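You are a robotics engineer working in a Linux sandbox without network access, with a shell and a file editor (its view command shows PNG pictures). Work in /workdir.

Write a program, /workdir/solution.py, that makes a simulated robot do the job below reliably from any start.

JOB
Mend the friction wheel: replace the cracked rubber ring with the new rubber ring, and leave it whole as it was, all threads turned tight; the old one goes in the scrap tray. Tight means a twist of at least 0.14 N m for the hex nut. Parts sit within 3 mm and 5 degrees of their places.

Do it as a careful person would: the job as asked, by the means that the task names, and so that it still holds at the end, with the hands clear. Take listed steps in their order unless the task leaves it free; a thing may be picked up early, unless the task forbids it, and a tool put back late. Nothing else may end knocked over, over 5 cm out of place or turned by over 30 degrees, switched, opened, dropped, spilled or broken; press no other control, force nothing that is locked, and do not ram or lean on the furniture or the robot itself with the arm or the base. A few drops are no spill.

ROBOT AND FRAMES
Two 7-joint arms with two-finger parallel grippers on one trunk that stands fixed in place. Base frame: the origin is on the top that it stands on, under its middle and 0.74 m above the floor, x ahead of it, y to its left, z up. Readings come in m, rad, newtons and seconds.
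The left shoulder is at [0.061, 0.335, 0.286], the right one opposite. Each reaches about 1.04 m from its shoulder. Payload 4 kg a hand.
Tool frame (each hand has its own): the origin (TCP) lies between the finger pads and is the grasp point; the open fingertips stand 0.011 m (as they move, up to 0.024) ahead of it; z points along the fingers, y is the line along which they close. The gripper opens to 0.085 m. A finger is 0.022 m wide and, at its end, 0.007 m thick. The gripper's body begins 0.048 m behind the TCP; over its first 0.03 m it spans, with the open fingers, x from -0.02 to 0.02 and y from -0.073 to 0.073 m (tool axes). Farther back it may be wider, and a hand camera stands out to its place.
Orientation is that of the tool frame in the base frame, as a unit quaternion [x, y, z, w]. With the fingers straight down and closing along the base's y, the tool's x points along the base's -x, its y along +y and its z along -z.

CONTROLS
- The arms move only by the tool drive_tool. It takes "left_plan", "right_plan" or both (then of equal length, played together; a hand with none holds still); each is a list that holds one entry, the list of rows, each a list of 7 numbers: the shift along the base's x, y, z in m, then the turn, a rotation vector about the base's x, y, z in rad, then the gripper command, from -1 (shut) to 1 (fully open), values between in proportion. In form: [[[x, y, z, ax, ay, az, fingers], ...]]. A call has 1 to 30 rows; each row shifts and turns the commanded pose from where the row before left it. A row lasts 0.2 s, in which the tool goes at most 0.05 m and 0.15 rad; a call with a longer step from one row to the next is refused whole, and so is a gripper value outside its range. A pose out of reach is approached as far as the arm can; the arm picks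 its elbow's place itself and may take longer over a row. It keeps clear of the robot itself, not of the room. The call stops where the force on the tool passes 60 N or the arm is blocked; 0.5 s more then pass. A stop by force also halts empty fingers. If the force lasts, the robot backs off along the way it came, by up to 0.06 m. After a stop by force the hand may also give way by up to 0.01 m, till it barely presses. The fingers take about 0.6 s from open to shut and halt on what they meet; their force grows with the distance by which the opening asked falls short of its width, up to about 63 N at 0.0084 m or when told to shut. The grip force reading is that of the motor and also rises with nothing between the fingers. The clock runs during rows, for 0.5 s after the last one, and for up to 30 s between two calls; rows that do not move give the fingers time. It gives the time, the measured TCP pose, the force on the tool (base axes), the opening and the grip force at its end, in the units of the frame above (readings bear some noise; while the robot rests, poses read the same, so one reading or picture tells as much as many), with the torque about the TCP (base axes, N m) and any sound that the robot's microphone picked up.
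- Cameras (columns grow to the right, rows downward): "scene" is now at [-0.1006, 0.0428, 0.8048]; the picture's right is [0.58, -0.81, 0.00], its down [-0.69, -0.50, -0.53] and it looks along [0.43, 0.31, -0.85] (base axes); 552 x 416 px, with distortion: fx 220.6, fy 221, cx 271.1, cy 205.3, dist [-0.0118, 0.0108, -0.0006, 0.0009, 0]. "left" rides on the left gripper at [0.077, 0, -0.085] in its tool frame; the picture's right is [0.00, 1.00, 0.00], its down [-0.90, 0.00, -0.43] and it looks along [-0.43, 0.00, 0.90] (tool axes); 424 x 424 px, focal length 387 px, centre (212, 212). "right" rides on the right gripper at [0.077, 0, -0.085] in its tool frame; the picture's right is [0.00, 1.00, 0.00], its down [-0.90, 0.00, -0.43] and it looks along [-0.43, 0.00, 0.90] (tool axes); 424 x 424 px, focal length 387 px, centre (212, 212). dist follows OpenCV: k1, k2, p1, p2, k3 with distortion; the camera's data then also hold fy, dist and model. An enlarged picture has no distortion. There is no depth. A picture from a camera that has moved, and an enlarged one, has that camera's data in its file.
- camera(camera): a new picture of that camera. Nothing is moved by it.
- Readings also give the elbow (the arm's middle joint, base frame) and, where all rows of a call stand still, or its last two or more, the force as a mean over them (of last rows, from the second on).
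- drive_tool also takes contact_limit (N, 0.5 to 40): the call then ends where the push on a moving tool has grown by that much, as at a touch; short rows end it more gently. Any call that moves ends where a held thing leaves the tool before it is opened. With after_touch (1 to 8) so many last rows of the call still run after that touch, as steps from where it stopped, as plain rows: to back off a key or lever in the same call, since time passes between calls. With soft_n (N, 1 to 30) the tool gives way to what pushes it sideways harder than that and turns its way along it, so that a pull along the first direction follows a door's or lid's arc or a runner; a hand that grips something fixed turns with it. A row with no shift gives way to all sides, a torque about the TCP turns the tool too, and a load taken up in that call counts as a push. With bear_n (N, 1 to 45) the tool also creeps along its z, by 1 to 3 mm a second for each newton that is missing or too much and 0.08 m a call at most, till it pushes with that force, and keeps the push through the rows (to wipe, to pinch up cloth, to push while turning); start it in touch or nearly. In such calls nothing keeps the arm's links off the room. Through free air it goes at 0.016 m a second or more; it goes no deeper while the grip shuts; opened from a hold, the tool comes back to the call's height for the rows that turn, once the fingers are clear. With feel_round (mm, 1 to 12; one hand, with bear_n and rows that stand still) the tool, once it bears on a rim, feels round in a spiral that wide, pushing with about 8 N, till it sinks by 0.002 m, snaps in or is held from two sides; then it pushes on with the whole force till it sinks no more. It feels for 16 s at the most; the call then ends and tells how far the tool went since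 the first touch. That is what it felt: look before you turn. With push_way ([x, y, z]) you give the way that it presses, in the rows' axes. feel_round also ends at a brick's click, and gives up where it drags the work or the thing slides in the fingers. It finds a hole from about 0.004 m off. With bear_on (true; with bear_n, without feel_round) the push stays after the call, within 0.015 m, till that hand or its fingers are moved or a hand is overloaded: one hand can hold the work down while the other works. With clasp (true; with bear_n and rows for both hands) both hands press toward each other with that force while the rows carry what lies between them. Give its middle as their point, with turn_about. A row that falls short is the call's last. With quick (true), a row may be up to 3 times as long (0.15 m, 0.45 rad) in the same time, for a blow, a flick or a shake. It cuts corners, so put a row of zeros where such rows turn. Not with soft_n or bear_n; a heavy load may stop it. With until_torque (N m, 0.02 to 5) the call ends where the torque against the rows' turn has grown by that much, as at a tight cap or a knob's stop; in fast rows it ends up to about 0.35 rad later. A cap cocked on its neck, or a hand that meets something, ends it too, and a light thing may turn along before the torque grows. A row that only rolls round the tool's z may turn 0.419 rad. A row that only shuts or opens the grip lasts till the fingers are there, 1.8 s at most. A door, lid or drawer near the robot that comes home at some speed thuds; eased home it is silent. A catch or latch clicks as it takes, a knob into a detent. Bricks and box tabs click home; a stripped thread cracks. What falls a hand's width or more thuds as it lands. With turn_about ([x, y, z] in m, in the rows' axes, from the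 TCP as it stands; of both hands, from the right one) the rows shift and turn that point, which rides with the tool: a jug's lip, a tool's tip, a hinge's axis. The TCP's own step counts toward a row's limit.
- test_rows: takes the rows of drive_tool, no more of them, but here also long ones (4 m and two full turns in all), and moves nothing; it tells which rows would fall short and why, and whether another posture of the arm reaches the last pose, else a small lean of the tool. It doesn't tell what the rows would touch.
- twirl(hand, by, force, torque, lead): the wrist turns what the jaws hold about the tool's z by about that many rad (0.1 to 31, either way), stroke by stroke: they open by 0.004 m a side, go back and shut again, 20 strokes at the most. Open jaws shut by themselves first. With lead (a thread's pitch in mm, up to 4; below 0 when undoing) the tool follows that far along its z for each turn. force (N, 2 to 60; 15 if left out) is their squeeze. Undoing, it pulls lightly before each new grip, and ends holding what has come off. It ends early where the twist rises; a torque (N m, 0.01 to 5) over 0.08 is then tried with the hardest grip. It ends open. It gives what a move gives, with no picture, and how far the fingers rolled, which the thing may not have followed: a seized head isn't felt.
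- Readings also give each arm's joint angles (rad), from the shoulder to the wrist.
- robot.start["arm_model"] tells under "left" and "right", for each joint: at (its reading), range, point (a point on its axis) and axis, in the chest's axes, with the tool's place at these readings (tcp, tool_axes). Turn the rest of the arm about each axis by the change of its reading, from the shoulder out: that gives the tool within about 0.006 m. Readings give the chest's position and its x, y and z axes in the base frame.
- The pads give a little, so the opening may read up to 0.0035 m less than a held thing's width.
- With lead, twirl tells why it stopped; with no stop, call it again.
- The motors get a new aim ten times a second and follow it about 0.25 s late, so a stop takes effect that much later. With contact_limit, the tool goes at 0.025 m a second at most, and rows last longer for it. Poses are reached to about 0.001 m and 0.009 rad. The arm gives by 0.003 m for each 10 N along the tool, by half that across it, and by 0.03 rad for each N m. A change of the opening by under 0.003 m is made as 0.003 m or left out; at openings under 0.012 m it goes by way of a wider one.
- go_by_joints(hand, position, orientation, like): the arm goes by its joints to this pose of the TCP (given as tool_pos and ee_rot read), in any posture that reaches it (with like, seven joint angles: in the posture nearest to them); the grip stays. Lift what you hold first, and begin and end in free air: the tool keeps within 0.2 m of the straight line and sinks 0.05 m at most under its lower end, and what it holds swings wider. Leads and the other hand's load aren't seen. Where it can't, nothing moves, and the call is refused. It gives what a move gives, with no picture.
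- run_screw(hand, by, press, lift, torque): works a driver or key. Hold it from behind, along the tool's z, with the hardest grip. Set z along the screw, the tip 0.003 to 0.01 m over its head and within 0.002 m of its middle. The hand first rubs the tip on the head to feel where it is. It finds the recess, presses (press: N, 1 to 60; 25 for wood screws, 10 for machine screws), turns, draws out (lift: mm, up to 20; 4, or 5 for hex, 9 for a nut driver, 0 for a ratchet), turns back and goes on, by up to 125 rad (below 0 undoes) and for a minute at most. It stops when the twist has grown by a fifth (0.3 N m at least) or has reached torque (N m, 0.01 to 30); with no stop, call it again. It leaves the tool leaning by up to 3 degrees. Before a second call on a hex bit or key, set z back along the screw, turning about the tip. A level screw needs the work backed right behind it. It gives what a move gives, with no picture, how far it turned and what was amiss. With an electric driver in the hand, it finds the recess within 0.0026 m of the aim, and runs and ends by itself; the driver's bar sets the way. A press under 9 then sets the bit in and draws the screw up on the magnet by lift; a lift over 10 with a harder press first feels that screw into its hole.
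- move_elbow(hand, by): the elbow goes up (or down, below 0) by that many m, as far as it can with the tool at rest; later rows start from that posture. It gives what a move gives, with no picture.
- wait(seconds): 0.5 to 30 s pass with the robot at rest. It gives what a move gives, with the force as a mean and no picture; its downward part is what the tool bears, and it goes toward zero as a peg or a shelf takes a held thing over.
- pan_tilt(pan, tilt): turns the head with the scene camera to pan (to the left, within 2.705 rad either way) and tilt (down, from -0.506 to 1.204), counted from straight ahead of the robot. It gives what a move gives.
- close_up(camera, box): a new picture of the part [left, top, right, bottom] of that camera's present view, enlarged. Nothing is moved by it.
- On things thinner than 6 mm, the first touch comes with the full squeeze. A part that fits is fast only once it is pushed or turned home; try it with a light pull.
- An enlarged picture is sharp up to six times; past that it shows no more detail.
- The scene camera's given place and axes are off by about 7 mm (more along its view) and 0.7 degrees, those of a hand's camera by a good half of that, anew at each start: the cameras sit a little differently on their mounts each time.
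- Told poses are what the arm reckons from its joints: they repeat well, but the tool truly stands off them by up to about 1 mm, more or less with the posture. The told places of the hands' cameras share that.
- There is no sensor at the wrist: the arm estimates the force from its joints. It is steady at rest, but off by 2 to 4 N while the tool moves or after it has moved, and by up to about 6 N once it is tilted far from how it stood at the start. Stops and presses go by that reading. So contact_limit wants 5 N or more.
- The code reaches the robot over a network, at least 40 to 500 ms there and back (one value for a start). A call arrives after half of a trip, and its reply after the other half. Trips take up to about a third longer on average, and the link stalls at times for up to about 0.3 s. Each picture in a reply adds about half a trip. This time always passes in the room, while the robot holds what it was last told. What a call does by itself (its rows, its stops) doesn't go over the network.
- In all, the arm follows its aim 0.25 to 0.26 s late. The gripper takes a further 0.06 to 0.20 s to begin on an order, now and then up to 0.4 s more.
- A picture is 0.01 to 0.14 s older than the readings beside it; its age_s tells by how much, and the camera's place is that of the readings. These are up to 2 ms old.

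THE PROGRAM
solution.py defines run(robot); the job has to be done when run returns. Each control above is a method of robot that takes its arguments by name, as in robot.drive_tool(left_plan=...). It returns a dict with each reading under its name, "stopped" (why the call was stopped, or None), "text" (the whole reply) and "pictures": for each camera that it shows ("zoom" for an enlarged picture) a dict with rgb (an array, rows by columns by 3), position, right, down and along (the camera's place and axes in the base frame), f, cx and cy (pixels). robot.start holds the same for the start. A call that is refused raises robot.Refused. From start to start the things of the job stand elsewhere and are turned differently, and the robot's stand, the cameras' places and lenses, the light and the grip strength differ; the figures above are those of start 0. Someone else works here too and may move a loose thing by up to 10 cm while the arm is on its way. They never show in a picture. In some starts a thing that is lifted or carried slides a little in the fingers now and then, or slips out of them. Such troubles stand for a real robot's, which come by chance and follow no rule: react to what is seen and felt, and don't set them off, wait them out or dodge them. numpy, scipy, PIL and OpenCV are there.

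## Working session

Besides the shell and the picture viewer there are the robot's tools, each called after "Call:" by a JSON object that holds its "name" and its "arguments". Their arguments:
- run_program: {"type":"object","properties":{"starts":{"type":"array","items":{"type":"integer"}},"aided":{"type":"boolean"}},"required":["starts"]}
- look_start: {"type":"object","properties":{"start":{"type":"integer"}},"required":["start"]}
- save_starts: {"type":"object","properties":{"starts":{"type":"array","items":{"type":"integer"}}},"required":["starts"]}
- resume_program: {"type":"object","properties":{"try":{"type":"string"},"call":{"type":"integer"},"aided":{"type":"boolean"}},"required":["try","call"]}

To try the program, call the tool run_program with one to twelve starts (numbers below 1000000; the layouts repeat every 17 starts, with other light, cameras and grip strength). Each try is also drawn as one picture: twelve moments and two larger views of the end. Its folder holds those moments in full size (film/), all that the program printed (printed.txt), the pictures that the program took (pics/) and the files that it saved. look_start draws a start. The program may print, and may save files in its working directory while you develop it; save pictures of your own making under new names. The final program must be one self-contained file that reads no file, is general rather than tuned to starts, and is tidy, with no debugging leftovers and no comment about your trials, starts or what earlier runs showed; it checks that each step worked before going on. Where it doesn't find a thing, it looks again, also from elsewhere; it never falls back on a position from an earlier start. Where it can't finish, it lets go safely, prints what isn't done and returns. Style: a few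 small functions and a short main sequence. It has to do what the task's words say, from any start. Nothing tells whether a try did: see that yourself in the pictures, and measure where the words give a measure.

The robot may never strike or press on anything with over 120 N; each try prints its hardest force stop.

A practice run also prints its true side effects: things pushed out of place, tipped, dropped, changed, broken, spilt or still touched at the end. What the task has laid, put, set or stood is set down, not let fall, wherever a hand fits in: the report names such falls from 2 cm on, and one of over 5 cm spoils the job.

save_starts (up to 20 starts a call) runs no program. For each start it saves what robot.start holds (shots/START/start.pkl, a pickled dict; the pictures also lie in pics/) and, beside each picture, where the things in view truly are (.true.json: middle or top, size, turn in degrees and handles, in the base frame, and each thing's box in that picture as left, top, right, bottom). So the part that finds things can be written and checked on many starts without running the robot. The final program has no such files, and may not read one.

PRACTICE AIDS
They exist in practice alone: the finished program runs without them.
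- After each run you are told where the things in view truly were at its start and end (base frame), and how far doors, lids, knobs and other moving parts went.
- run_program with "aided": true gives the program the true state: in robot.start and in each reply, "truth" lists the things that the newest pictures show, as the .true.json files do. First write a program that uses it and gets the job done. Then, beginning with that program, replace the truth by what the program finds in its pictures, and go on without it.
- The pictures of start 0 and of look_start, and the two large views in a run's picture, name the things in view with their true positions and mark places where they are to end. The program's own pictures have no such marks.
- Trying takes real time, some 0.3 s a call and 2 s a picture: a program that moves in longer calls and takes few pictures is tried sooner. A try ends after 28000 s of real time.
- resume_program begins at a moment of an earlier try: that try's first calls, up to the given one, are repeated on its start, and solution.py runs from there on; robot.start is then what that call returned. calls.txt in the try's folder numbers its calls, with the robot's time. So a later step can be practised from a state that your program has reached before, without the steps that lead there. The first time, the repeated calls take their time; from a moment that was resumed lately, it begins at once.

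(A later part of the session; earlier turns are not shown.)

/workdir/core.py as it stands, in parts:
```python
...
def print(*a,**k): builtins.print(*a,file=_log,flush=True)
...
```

```bash
cd /workdir && ls && cat motion.py && cat dev.py && cat solution.py && cat last.sh ortho.py mont.py
```

```text
__pycache__
core.py
dev.py
last.sh
lib.py
mont.py
motion.py
ortho.py
pics
runs
shots
solution.py
start0
import math
import numpy as np
from scipy.spatial.transform import Rotation as Rot

D = math.radians
FINGERTIPS = np.array([0.0, 0.0, 0.0245])
OPEN = 0.085
POSTS = (((0.0, 0.0), 0.16), ((0.06, 0.33), 0.14), ((0.06, -0.33), 0.14))
HOLD = {}


class Trouble(Exception):
    """A step did not work."""


def wrap(angle, period=2 * math.pi):
    return (angle + period / 2) % period - period / 2


def at(xy, z):
    return np.array([xy[0], xy[1], z], float)


def ray(angle):
    return np.stack([np.cos(angle), np.sin(angle)], -1)


def bearing(v):
    return math.atan2(v[1], v[0])


def gap(a, b):
    return math.hypot(a[0] - b[0], a[1] - b[1])


def attitude(yaw, lean):
    """Fingers down, the camera's side facing `yaw`, the body leaning that way by `lean`."""
    return Rot.from_euler('ZYX', [yaw, lean, math.pi])


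def route(a, b):
    """Waypoints from a to b, bent round the trunk and the arms' bases."""
    points = np.linspace(a[:2], b[:2], 2 + int(gap(a, b) / 0.1))
    for post, room in POSTS:
        room = min(room, gap(a, post), gap(b, post))
        for p in points[1:-1]:
            if gap(p, post) < room:
                p[0] = post[0] + math.sqrt(room ** 2 - (p[1] - post[1]) ** 2)
    return points[1:]


class Hand:
    """An arm. A leg of a move is a dict with any of: point (where `tip` goes), yaw, lean, width."""

    def __init__(self, robot, side):
        self.robot, self.side, self.state = robot, side, robot.start
        self.sign = 1 if side == 'left' else -1
        self.shoulder = np.array([0.061, 0.335 * self.sign])
        self.tip, self.width = FINGERTIPS, OPEN
        self.mount = np.zeros(6)
        self.yaw = bearing(self.read('tool_pos')[:2] - self.shoulder) - self.sign * self.read('joint angles')[6]
        self.sync()

    def read(self, name):
        return np.array(self.state[f'{self.side}_{name}'])

    def sync(self):
        """Plan on from the measured pose."""
        self.pos, self.rot = self.read('tool_pos'), Rot.from_quat(self.read('ee_rot'))
        yaw, self.lean, _ = self.rot.as_euler('ZYX')
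        self.yaw += wrap(yaw - self.yaw)

    @property
    def point(self):
        return self.pos + self.rot.apply(self.tip)

    def untwisted(self, yaw, xy):
        """The same yaw, counted so that the wrist is within its range at xy."""
        ahead = bearing(xy[:2] - self.shoulder)
        return ahead + wrap(yaw - ahead)

    def plan(self, legs, step, turn):
        now, pos, rot, width = np.array([*self.point, self.yaw, self.lean]), self.pos, self.rot, self.width
        tip, rows = self.tip, []
        for leg in legs:
            if 'tip' in leg:
                tip = leg['tip']
                now[:3] = pos + rot.apply(tip)
            goal = np.array([*leg.get('point', now[:3]), leg.get('yaw', now[3]), leg.get('lean', now[4])])
            width = leg.get('width', width)
            sweep = math.hypot(*(goal - now)[3:])
            way = np.linalg.norm((goal - now)[:3]) + sweep * np.linalg.norm(tip[:2] if goal[4] == now[4] == 0 else tip)
            for q in np.linspace(now, goal, 1 + max(1, math.ceil(max(sweep / turn, way / step))))[1:]:
                r = attitude(*q[3:])
                p = q[:3] - r.apply(tip)
                rows.append([*(p - pos).tolist(), *(r * rot.inv()).as_rotvec().tolist(), 2 * width / OPEN - 1])
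                pos, rot = p, r
            now = goal
        return rows, (pos, rot, now[3], now[4], width, tip)

    def can(self, *legs):
        rows = self.plan(legs, 0.6, 1.3)[0]
        if len(rows) > 30:
            self.why = 'too many rows'
            return False
        try:
            self.why = self.robot.test_rows(**{self.side + '_plan': [rows]})['text']
        except self.robot.Refused as e:
            self.why = 'fall short: refused ' + str(e)
        return 'fall short' not in self.why

    def go(self, *legs, step=0.04, turn=0.13, **options):
        """Drive the legs; True if a touch ended them."""
        rows, goal = self.plan(legs, step, turn)
        for i in range(0, len(rows), 30):
            self.state = self.robot.drive_tool(**{self.side + '_plan': [rows[i:i + 30]]}, **options)
            stopped, short = self.state['stopped'], 'out of reach' in self.state['text']
            if stopped or short:
                break
        self.pos, self.rot, self.yaw, self.lean, self.width, self.tip = goal
        if stopped or short:
            self.sync()
        if short or stopped and 'as much as was asked' not in self.state['text']:
            raise Trouble(f'the {self.side} arm was stopped: {stopped or self.state["text"][:200]}')
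        return bool(stopped)

    def settle(self, point, yaw, lean):
        """Go to a pose in free air and correct what the measured pose misses."""
        for _ in range(3):
            self.sync()
            self.go(dict(point=point, yaw=yaw, lean=lean), HOLD)
            self.sync()
            if gap(self.point, point) < 0.0006:
                break

    def straighten(self):
        """Bring the elbow back above the line from shoulder to hand."""
        ahead = bearing(self.pos[:2] - self.shoulder)
        like = [-self.sign * ahead, 0.4, 0, 1.6, 0, 1.2, -self.sign * (self.yaw - ahead)]
        try:
            self.state = self.robot.go_by_joints(hand=self.side, position=self.pos.tolist(),
                                                 orientation=self.rot.as_quat().tolist(), like=like)
        except self.robot.Refused as e:
            print('refused', e)
            return
        self.sync()

    def way_to(self, point, yaw, lean, height, start=None):
        """Legs that rise to `height`, cross over and come down on a pose."""
        a, yaw0, lean0 = start or (self.point, self.yaw, self.lean)
        stops = route(a, point)
        legs = [dict(point=at(a, height))] if a[2] < height else []
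        for k, xy in enumerate(stops, 1):
            s = k / len(stops)
            z = max(height, a[2] + (point[2] - a[2]) * s)
            legs.append(dict(point=at(xy, z), yaw=yaw0 + (yaw - yaw0) * s, lean=lean0 + (lean - lean0) * s))
        return legs + [dict(point=point)]
import builtins, traceback, pickle, numpy as np
np.set_printoptions(precision=4, suppress=True, linewidth=200)
_log=open('log.txt','w')
def log(*a,**k): builtins.print(*a,file=_log,flush=True)
import sys; sys.path.insert(0,'/workdir')
import motion
from motion import *
from dev import *
motion.print=print=log
DATA=[]; SEEN={}
def snap(robot,H,tag):
    name=H.side if H else 'scene'
    r=robot.camera(camera=name); p=r['pictures'][name]
    for t in r['truth']: SEEN[t['name']]=t
    DATA.append(dict(tag=tag,side=name,pic=p,truth=r['truth'],state={k:v for k,v in H.state.items() if k not in('pictures','truth')} if H else None))
def travel(H,point,yaw,lean=0.0,width=OPEN,tip=FINGERTIPS,height=0.14,tag=''):
    yaw=H.untwisted(yaw,point)
    H.sync()
    legs=[dict(width=width)]+H.way_to(point,yaw,lean,height)
    ok=H.can(*legs)
    if ok: H.go(*legs,HOLD)
    print(tag,H.side,'t=%.0f'%H.state['clock'],point,'yaw %.0f lean %.0f'%(math.degrees(yaw),math.degrees(lean)),H.read('joint angles').round(1) if ok else 'NO '+H.why[-150:])
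    return ok
def run(robot):
    try: job(robot)
    except Exception: print(traceback.format_exc())
    pickle.dump(DATA,open('data.pkl','wb'))
def job(robot):
    L,R=Hand(robot,'left'),Hand(robot,'right')
    for t in robot.start['truth']: SEEN[t['name']]=t
    DATA.append(dict(tag='start',side='scene',pic=robot.start['pictures']['scene'],truth=robot.start['truth'],state=None))
    W=np.array(SEEN['side plate']['centre'][:2])
    near,far=(L,R) if W[1]>0 else (R,L)
    far.park=np.array([0.32,far.sign*0.25,0.18]); near.park=np.array([0.32,near.sign*0.57,0.18])
    for H in (near,far):
        H.go(dict(point=at((0.34,H.point[1]),H.point[2])))
        H.go(dict(point=H.park,yaw=0)); print(H.read('joint angles')); H.straighten(); print(H.read('joint angles'),H.state['clock'])
        snap(robot,H,'survey'); H.go(dict(lean=D(20)),HOLD); snap(robot,H,'survey'); H.go(dict(lean=0))
    snap(robot,None,'scene')
    for H in (near,far):
        n=0; out=bearing(W-near.shoulder)
        for k,dy in enumerate((-75,-25,25,75)):
            yaw=out+D(dy)
            for lean in (0,D(15),D(30)):
                eye=np.array([-0.005,0,0.125 if k%2 else 0.095])
                point=at(W,0.055)+attitude(yaw,lean).apply(FINGERTIPS-eye)
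                if travel(H,point,yaw,lean,height=0.12,tag='cal'): snap(robot,H,'wheel'); break
        if 'socket wrench' in SEEN and H is near:
            t=SEEN['socket wrench']; S=np.array(t['centre'][:2]); a=D(t['yaw'])
            out=bearing(S-H.shoulder); a=out+wrap(a-out,math.pi)
            for z in (0.15,0.125):
                if travel(H,at(S,z),a,D(25),width=0.05,tag='wrench'): snap(robot,H,'wrench')
        for name,z in (('new rubber ring',0.06),('scrap tray',0.12)):
            if name not in SEEN: print('unseen',name); continue
            c=np.array(SEEN[name]['centre'][:2]); out=bearing(c-H.shoulder)
            side=out+(math.pi if gap(c,H.shoulder)>0.45 else 0)
            for yaw in sorted((side+D(90),side-D(90)),key=lambda a:abs(wrap(a))):
                if travel(H,at(c+0.0545*ray(side),z),yaw,0,width=0.04,tag=name): snap(robot,H,name); break
        travel(H,H.park,0,tag='park')
#!/bin/bash
d=$(ls -d runs/* | sort | tail -1); echo $d; cut -c1-${1:-300} $d/log.txt
python3 mont.py pics/m.png 4 ${2:-0.8} $(ls $d/pics/*.png | grep -v /000_ | tail -${3:-12}) 2>/dev/null
import pickle,numpy as np,cv2
def project(p,P):
    d=P-p['position']; z=d@p['along']; x=d@p['right']/z; y=d@p['down']/z
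    if 'dist' in p:
        k1,k2,p1,p2,k3=p['dist']; r=x*x+y*y; g=1+k1*r+k2*r*r
        x,y=x*g+2*p1*x*y+p2*(r+2*x*x), y*g+p1*(r+2*y*y)+2*p2*x*y
    return np.where(z>0,p['cx']+p['f']*x,-9),p['cy']+p.get('fy',p['f'])*y
def ortho(p,z=0,res=0.004,xr=(0.7,-0.3),yr=(0.95,-0.95)):
    X,Y=np.meshgrid(np.arange(*xr,-res),np.arange(*yr,-res),indexing='ij')
    u,v=project(p,np.stack([X,Y,0*X+z],-1))
    return cv2.remap(p['rgb'],u.astype('f'),v.astype('f'),cv2.INTER_LINEAR)
if __name__=='__main__':
    ims=[]
    for i in range(17):
        s=pickle.load(open(f'shots/{i}/start.pkl','rb'))
        o=ortho(s['pictures']['scene']).copy()
        for x in np.arange(-0.2,0.7,0.2):
            for y in np.arange(-0.8,0.9,0.2): cv2.circle(o,(int((0.95-y)/.004),int((0.7-x)/.004)),1,(255,0,255),-1)
        cv2.putText(o,str(i),(5,20),0,0.7,(255,255,0),2); ims.append(o)
    ims+= [0*o]*3
    cv2.imwrite('pics/m.png',np.vstack([np.hstack(ims[k:k+4]) for k in range(0,20,4)])[...,::-1])
import sys
from PIL import Image, ImageDraw
def mont(files,out,cols=3,scale=1.0):
    ims=[Image.open(f).convert('RGB') for f in files]
    ims=[i.resize((int(i.width*scale),int(i.height*scale)),Image.LANCZOS) for i in ims]
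    w=max(i.width for i in ims);h=max(i.height for i in ims)
    W=Image.new('RGB',(w*cols,h*((len(ims)+cols-1)//cols)))
    for k,im in enumerate(ims):
        ImageDraw.Draw(im).text((3,3),'/'.join(files[k].split('/')[-3:]),fill=(255,0,255))
        W.paste(im,((k%cols)*w,(k//cols)*h))
    W.save(out)
if __name__=='__main__':
    mont(sys.argv[4:],sys.argv[1],int(sys.argv[2]),float(sys.argv[3]))
```

```bash
cd /workdir && ls runs | tail -30; for s in 17 19 23; do echo == $s; cut -c1-330 runs/023_start$s/log.txt; done; python3 -c "
import pickle
d=pickle.load(open('runs/023_start19/data.pkl','rb'))
for e in d: print(e['tag'],e['side'],list(e['pic'].keys()),[t['name'] for t in e['truth']])
print(d[0]['truth'])
"
```

```text
014_start6
014_start91
015_start12
016_start12
017_start12
018_start12
019_start12
020_start12
021_start12
022_start114
022_start131
022_start148
022_start165
022_start182
022_start199
022_start216
022_start29
022_start46
022_start63
022_start80
022_start97
023_start17
023_start18
023_start19
023_start20
023_start21
023_start22
023_start23
023_start24
023_start25
== 17
[-0.422  0.236  0.398  1.962 -0.108  0.965  0.873]
[-1.005  0.251 -0.318  1.946  0.099  0.958  0.639] 9.6
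[ 0.874  0.047  0.614  2.19  -0.04   0.913 -0.237]
[-0.147  0.073 -0.464  2.162  0.04   0.913 -0.337] 23.2
cal left t=13 [0.1994 0.275  0.1255] yaw -97 lean 0 NO 0.019 m and 0.087 rad; no clear posture reaches the last pose from here; it does with the tool turned by [-0.157, 0.209, 0.0] rad about the base axes)
cal left t=32 [0.1974 0.2571 0.1218] yaw -97 lean 15 [-0.1  0.2 -1.1  2.5  0.4  0.9  0.3]
cal left t=35 [0.2034 0.2764 0.1555] yaw -47 lean 0 [-0.5 -0.3 -0.7  2.5 -0.2  0.9  0.8]
cal left t=35 [0.205  0.2803 0.1255] yaw 3 lean 0 NO  0.004 m and 0.052 rad; no clear posture reaches the last pose from here; it does with the tool turned by [0.262, 0.017, 0.0] rad about the base axes)
cal left t=38 [0.223  0.2814 0.1218] yaw 3 lean 15 [-0.5  0.3 -0.8  2.3  0.1  0.9 -0.5]
cal left t=41 [0.203  0.284  0.1555] yaw 53 lean 0 [-0.8 -0.3 -0.8  2.5 -0.3  0.9 -0.7]
wrench left t=45 [0.073 0.467 0.15 ] yaw 85 lean 25 [-1.4  0.2  0.1  2.3 -0.   1.1  0. ]
wrench left t=46 [0.073 0.467 0.125] yaw 85 lean 25 [-1.4  0.3  0.1  2.3 -0.   1.   0. ]
new rubber ring left t=52 [0.2927 0.0401 0.06  ] yaw 38 lean 0 [ 0.5  0.6 -0.6  2.   0.5  0.7 -2.1]
scrap tray left t=59 [0.2692 0.663  0.12  ] yaw -32 lean 0 [-1.5  0.5 -0.7  1.9  0.4  0.9  1.2]
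park left t=62 [0.32 0.57 0.18] yaw -0 lean 0 [-1.2  0.3 -0.6  1.9  0.2  1.   0.5]
cal right t=67 [0.1994 0.275  0.1255] yaw -97 lean 0 [ 1.4  0.9  0.1  1.  -0.1  1.3 -3. ]
cal right t=70 [0.2034 0.2764 0.1555] yaw -47 lean 0 [ 1.3  0.9 -0.1  0.9  0.1  1.3 -2.2]
cal right t=73 [0.205  0.2803 0.1255] yaw 3 lean 0 [ 1.2  0.9 -0.3  1.   0.2  1.3 -1.4]
cal right t=76 [0.203  0.284  0.1555] yaw 53 lean 0 [ 1.2  0.9 -0.5  0.9  0.4  1.4 -0.6]
new rubber ring right t=80 [0.2357 0.0337 0.06  ] yaw -25 lean 0 [ 1.   0.6 -0.2  2.   0.1  0.6 -1.7]
scrap tray right t=80 [0.2299 0.5634 0.12  ] yaw -11 lean 0 NO t: row 6, 7, 8, 9 (row 6: joint 4 at its end (1 is at the shoulder); short by 0.026 m and 0.017 rad; no clear posture reaches the last pose from here)
scrap tray right t=80 [0.2299 0.5634 0.12  ] yaw 169 lean 0 NO rt: row 6, 7, 8, 9 (row 6: joint 4 at its end (1 is at the shoulder); short by 0.024 m and 0.14 rad; no clear posture reaches the last pose from here)
park right t=86 [ 0.32 -0.25  0.18] yaw 0 lean 0 [ 0.2  0.1 -0.1  2.2  0.   0.9 -0.3]
== 19
[ 1.386 -0.784  1.52   1.977  0.812  1.314 -0.143]
[-1.     0.25  -0.307  1.944  0.091  0.96   0.651] 14.0
[ 0.881  0.049  0.628  2.194 -0.044  0.909 -0.234]
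[-0.147  0.075 -0.466  2.162  0.044  0.913 -0.346] 29.8
cal right t=18 [ 0.2018 -0.3247  0.1255] yaw -69 lean 0 NO 0.029 m and 0.122 rad; no clear posture reaches the last pose from here; it does with the tool turned by [-0.244, 0.105, 0.0] rad about the base axes)
cal right t=39 [ 0.2083 -0.3415  0.1218] yaw -69 lean 15 [-0.7  0.1 -0.2  2.5 -0.2  0.8 -0.6]
cal right t=43 [ 0.2047 -0.3216  0.1555] yaw -19 lean 0 [-0.5 -0.2 -0.4  2.5 -0.1  0.9 -0.1]
cal right t=43 [ 0.2043 -0.3174  0.1255] yaw 31 lean 0 NO y 0.012 m and 0.279 rad; no clear posture reaches the last pose from here; it does with the tool turned by [0.227, 0.14, 0.0] rad about the base axes)
cal right t=47 [ 0.2197 -0.3081  0.1218] yaw 31 lean 15 [-0.2  0.2 -0.6  2.4  0.2  0.9  0. ]
cal right t=51 [ 0.2008 -0.3151  0.1555] yaw 81 lean 0 [-0.1 -0.2 -0.2  2.5 -0.   0.9  1.4]
wrench right t=55 [ 0.075 -0.169  0.15 ] yaw 109 lean 25 [ 0.9  0.4 -1.   2.2  0.3  1.2 -0.2]
wrench right t=58 [ 0.075 -0.169  0.125] yaw 109 lean 25 [ 1.   0.5 -0.9  2.2  0.4  1.1 -0.3]
new rubber ring right t=64 [ 0.2874 -0.5517  0.06  ] yaw 46 lean 0 [-0.8  0.4  0.   2.2 -0.   0.5  1.6]
scrap tray right t=70 [ 0.3128 -0.0321  0.12  ] yaw -40 lean 0 [ 0.9  0.4  0.1  1.9 -0.   0.8 -1.5]
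park right t=76 [ 0.32 -0.57  0.18] yaw 0 lean 0 [-0.3  0.3  0.6  2.  -0.2  1.   0.9]
cal left t=34 [ 0.2018 -0.3247  0.1255] yaw -69 lean 0 NO .006 m and 0.017 rad; no clear posture reaches the last pose from here; it does with the tool turned by [-0.244, -0.087, 0.0] rad about the base axes)
cal left t=34 [ 0.2083 -0.3415  0.1218] yaw -69 lean 15 NO .055 m and 0.105 rad; no clear posture reaches the last pose from here; it does with the tool turned by [-0.489, -0.192, 0.0] rad about the base axes)
cal left t=34 [ 0.2143 -0.3569  0.1136] yaw -69 lean 30 NO hort: row 7, 8, 9 (row 7: joint 6 at its end (1 is at the shoulder); short by 0.043 m and 0.087 rad; no clear posture reaches the last pose from here)
cal left t=34 [ 0.2047 -0.3216  0.1555] yaw -19 lean 0 NO  0.003 m and 0.0 rad; no clear posture reaches the last pose from here; it does with the tool turned by [-0.227, -0.122, 0.0] rad about the base axes)
cal left t=34 [ 0.2292 -0.33    0.1508] yaw -19 lean 15 NO 22 m and 0.017 rad; no clear posture reaches the last pose from here; it does with the tool turned by [-0.227, -0.122, 0.052] rad about the base axes)
cal left t=34 [ 0.2517 -0.3376  0.1395] yaw -19 lean 30 NO 81 m and 0.087 rad; no clear posture reaches the last pose from here; it does with the tool turned by [-0.419, -0.244, 0.192] rad about the base axes)
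cal left t=84 [ 0.2043 -0.3174  0.1255] yaw 31 lean 0 [ 1.2  1.  -0.4  0.7  0.3  1.4 -2. ]
cal left t=84 [ 0.2008 -0.3151  0.1555] yaw 81 lean 0 NO .013 m and 0.384 rad; no clear posture reaches the last pose from here; it does with the tool turned by [-0.209, -0.157, 0.0] rad about the base axes)
cal left t=88 [ 0.2047 -0.2895  0.1508] yaw 81 lean 15 [ 1.1  0.7 -0.3  1.3  0.1  0.9 -2.8]
new rubber ring left t=88 [ 0.2363 -0.4608  0.06  ] yaw 12 lean 0 NO 0.08 m and 0.541 rad; no clear posture reaches the last pose from here; it does with the tool turned by [-0.506, -0.122, 0.0] rad about the base axes)
new rubber ring left t=88 [ 0.2363 -0.4608  0.06  ] yaw -168 lean 0 NO 0.03 m and 0.663 rad; no clear posture reaches the last pose from here; it does with the tool turned by [-0.506, -0.122, 0.0] rad about the base axes)
scrap tray left t=93 [ 0.2525 -0.0259  0.12  ] yaw 28 lean 0 [ 0.7  0.5 -0.5  1.9  0.3  0.9 -1.9]
park left t=98 [0.32 0.25 0.18] yaw -0 lean 0 [-0.3  0.1 -0.7  2.2  0.1  0.9 -0.4]
== 23
[-0.215  0.262  0.658  1.967 -0.187  0.976  0.962]
[-0.998  0.255 -0.309  1.939  0.094  0.965  0.648] 10.3
[ 0.773  0.049  0.508  2.185 -0.033  0.915 -0.251]
[-0.119  0.073 -0.435  2.159  0.038  0.916 -0.34 ] 24.0
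cal left t=33 [0.1461 0.1269 0.1255] yaw -142 lean 0 [-0.9 -0.2 -1.8  2.4 -0.3  0.7  1.8]
cal left t=36 [0.1499 0.125  0.1555] yaw -92 lean 0 [-0.6 -0.4 -1.4  2.3 -0.4  0.9  1.1]
cal left t=40 [0.1537 0.1267 0.1255] yaw -42 lean 0 [-0.8 -0.6 -1.4  2.4 -0.7  1.   0.6]
cal left t=43 [0.1549 0.1307 0.1555] yaw 8 lean 0 [-0.9 -0.8 -1.1  2.3 -0.8  1.3 -0. ]
wrench left t=47 [0.002 0.2   0.15 ] yaw -92 lean 25 [-0.4 -0.6 -1.6  2.2 -0.4  1.3  0.7]
wrench left t=49 [0.002 0.2   0.125] yaw -92 lean 25 [-0.4 -0.7 -1.7  2.3 -0.5  1.3  0.7]
new rubber ring left t=56 [0.3516 0.0146 0.06  ] yaw 42 lean 0 [-1.6 -1.2 -1.6  1.8 -1.2  1.4 -0.5]
scrap tray left t=62 [0.2884 0.3495 0.12  ] yaw -86 lean 0 [-2.2 -0.3 -1.8  2.4 -0.4  0.7  2.2]
park left t=66 [0.32 0.57 0.18] yaw -0 lean 0 [-3.  -0.6 -1.7  1.9 -0.7  1.2  1.5]
cal right t=74 [0.1461 0.1269 0.1255] yaw 218 lean 0 [ 0.7  0.9 -1.2  1.7  0.9  1.2  1.7]
cal right t=85 [0.1499 0.125  0.1555] yaw -92 lean 0 [ 1.5  0.5  0.1  1.7 -0.1  1.  -2.9]
cal right t=88 [0.1537 0.1267 0.1255] yaw -42 lean 0 [ 1.3  0.5 -0.1  1.7  0.1  0.9 -2.1]
cal right t=92 [0.1549 0.1307 0.1555] yaw 8 lean 0 [ 1.2  0.5 -0.3  1.6  0.2  1.  -1.4]
new rubber ring right t=95 [0.2853 0.0093 0.06  ] yaw -33 lean 0 [ 0.9  0.6 -0.1  2.   0.1  0.6 -1.6]
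scrap tray right t=95 [0.2206 0.2932 0.12  ] yaw -14 lean 0 NO y 0.087 m and 0.087 rad; no clear posture reaches the last pose from here; it does with the tool turned by [0.07, 0.262, 0.0] rad about the base axes)
scrap tray right t=95 [0.2206 0.2932 0.12  ] yaw 166 lean 0 NO y 0.073 m and 0.855 rad; no clear posture reaches the last pose from here; it does with the tool turned by [0.07, 0.262, 0.0] rad about the base axes)
park right t=100 [ 0.32 -0.25  0.18] yaw 0 lean 0 [ 0.2  0.1 -0.1  2.2  0.   0.9 -0.3]
start scene ['position', 'right', 'down', 'along', 'f', 'cx', 'cy', 'fy', 'dist', 'model', 'age_s', 'rgb'] ['new rubber ring', 'side plate', 'cracked rubber ring', 'scrap', 'scrap tray']
survey right ['position', 'right', 'down', 'along', 'f', 'cx', 'cy', 'age_s', 'rgb'] ['new rubber ring', 'side plate', 'cracked rubber ring', 'scrap', 'scrap tray']
survey right ['position', 'right', 'down', 'along', 'f', 'cx', 'cy', 'age_s', 'rgb'] ['new rubber ring', 'side plate', 'cracked rubber ring', 'scrap', 'scrap tray']
survey left ['position', 'right', 'down', 'along', 'f', 'cx', 'cy', 'age_s', 'rgb'] ['new rubber ring', 'side plate', 'cracked rubber ring', 'scrap', 'scrap tray']
survey left ['position', 'right', 'down', 'along', 'f', 'cx', 'cy', 'age_s', 'rgb'] ['new rubber ring', 'side plate', 'cracked rubber ring', 'scrap', 'scrap tray']
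scene scene ['position', 'right', 'down', 'along', 'f', 'cx', 'cy', 'fy', 'dist', 'model', 'age_s', 'rgb'] ['new rubber ring', 'side plate', 'cracked rubber ring', 'scrap', 'scrap tray']
wheel right ['position', 'right', 'down', 'along', 'f', 'cx', 'cy', 'age_s', 'rgb'] ['new rubber ring', 'side plate', 'hex nut', 'hex nut', 'hex nut', 'cracked rubber ring', 'scrap', 'socket wrench', 'wrench stand', 'scrap tray', 'leaflet']
wheel right ['position', 'right', 'down', 'along', 'f', 'cx', 'cy', 'age_s', 'rgb'] ['new rubber ring', 'side plate', 'hex nut', 'hex nut', 'hex nut', 'cracked rubber ring', 'scrap', 'socket wrench', 'wrench stand', 'scrap tray', 'leaflet']
wheel right ['position', 'right', 'down', 'along', 'f', 'cx', 'cy', 'age_s', 'rgb'] ['new rubber ring', 'side plate', 'hex nut', 'hex nut', 'hex nut', 'cracked rubber ring', 'scrap', 'socket wrench', 'wrench stand', 'scrap tray', 'leaflet']
wheel right ['position', 'right', 'down', 'along', 'f', 'cx', 'cy', 'age_s', 'rgb'] ['new rubber ring', 'side plate', 'hex nut', 'hex nut', 'hex nut', 'cracked rubber ring', 'scrap', 'socket wrench', 'wrench stand', 'scrap tray', 'leaflet']
wrench right ['position', 'right', 'down', 'along', 'f', 'cx', 'cy', 'age_s', 'rgb'] ['new rubber ring', 'side plate', 'hex nut', 'hex nut', 'cracked rubber ring', 'scrap', 'socket wrench', 'wrench stand', 'leaflet', 'scrap tray']
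wrench right ['position', 'right', 'down', 'along', 'f', 'cx', 'cy', 'age_s', 'rgb'] ['new rubber ring', 'side plate', 'hex nut', 'cracked rubber ring', 'scrap', 'socket wrench', 'wrench stand', 'leaflet', 'scrap tray']
new rubber ring right ['position', 'right', 'down', 'along', 'f', 'cx', 'cy', 'age_s', 'rgb'] ['new rubber ring', 'side plate', 'cracked rubber ring', 'scrap', 'scrap tray', 'socket wrench', 'wrench stand']
scrap tray right ['position', 'right', 'down', 'along', 'f', 'cx', 'cy', 'age_s', 'rgb'] ['new rubber ring', 'side plate', 'cracked rubber ring', 'scrap', 'scrap tray', 'socket wrench', 'wrench stand']
wheel left ['position', 'right', 'down', 'along', 'f', 'cx', 'cy', 'age_s', 'rgb'] ['new rubber ring', 'side plate', 'hex nut', 'hex nut', 'hex nut', 'cracked rubber ring', 'scrap', 'socket wrench', 'wrench stand', 'scrap tray', 'leaflet']
wheel left ['position', 'right', 'down', 'along', 'f', 'cx', 'cy', 'age_s', 'rgb'] ['new rubber ring', 'side plate', 'hex nut', 'hex nut', 'hex nut', 'cracked rubber ring', 'scrap', 'socket wrench', 'wrench stand', 'scrap tray', 'leaflet']
scrap tray left ['position', 'right', 'down', 'along', 'f', 'cx', 'cy', 'age_s', 'rgb'] ['new rubber ring', 'side plate', 'cracked rubber ring', 'scrap', 'scrap tray', 'socket wrench', 'wrench stand']
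[{'name': 'new rubber ring', 'centre': [0.248, -0.514, 0.007], 'size': [0.126, 0.126, 0.014], 'yaw': 108.0, 'tilt': 0, 'foot_top_z': [0.0, 0.014], 'handles': [[0.231, -0.462, 0.007], [0.196, -0.531, 0.007], [0.265, -0.566, 0.007]]}, {'name': 'side plate', 'centre': [0.2, -0.32, 0.056], 'size': [0.112, 0.112, 0.017], 'yaw': 90.0, 'tilt': 0, 'foot_top_z': [0.047, 0.064]}, {'name': 'cracked rubber ring', 'centre': [0.2, -0.32, 0.04], 'size': [0.126, 0.126, 0.014], 'yaw': 90.0, 'tilt': 0, 'foot_top_z': [0.033, 0.047], 'handles': [[0.2, -0.265, 0.04], [0.145, -0.32, 0.04], [0.2, -0.375, 0.04]]}, {'name': 'scrap', 'top': [0.278, -0.074, 0.004], 'size': [0.164, 0.164], 'yaw': 113.0}, {'name': 'scrap tray', 'centre': [0.278, -0.074, 0.015], 'size': [0.17, 0.17, 0.03], 'yaw': 113.0, 'tilt': 0, 'foot_top_z': [0.0, 0.03]}]
```

```bash
cd /workdir && cat > dmont.py <<'E'
import pickle,sys,numpy as np,cv2
def show(s,run='023',cols=5,scale=0.75,out='pics/m.png'):
    d=pickle.load(open(f'runs/{run}_start{s}/data.pkl','rb')); ims=[]
    for e in d:
        im=e['pic']['rgb']; k=424*scale/max(im.shape); im=cv2.resize(im,None,fx=k,fy=k,interpolation=cv2.INTER_AREA)
        c=np.zeros((int(424*scale)+1,int(424*scale)+1,3),np.uint8); c[:im.shape[0],:im.shape[1]]=im
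        cv2.putText(c,e['side'][0]+' '+e['tag'],(3,14),0,0.5,(255,0,255),1); ims.append(c)
    while len(ims)%cols: ims.append(0*c)
    cv2.imwrite(out,np.vstack([np.hstack(ims[k:k+cols]) for k in range(0,len(ims),cols)])[...,::-1])
if __name__=='__main__': show(int(sys.argv[1]),*(sys.argv[2:3]))
E
python3 dmont.py 19
```

```text
(no output)
```

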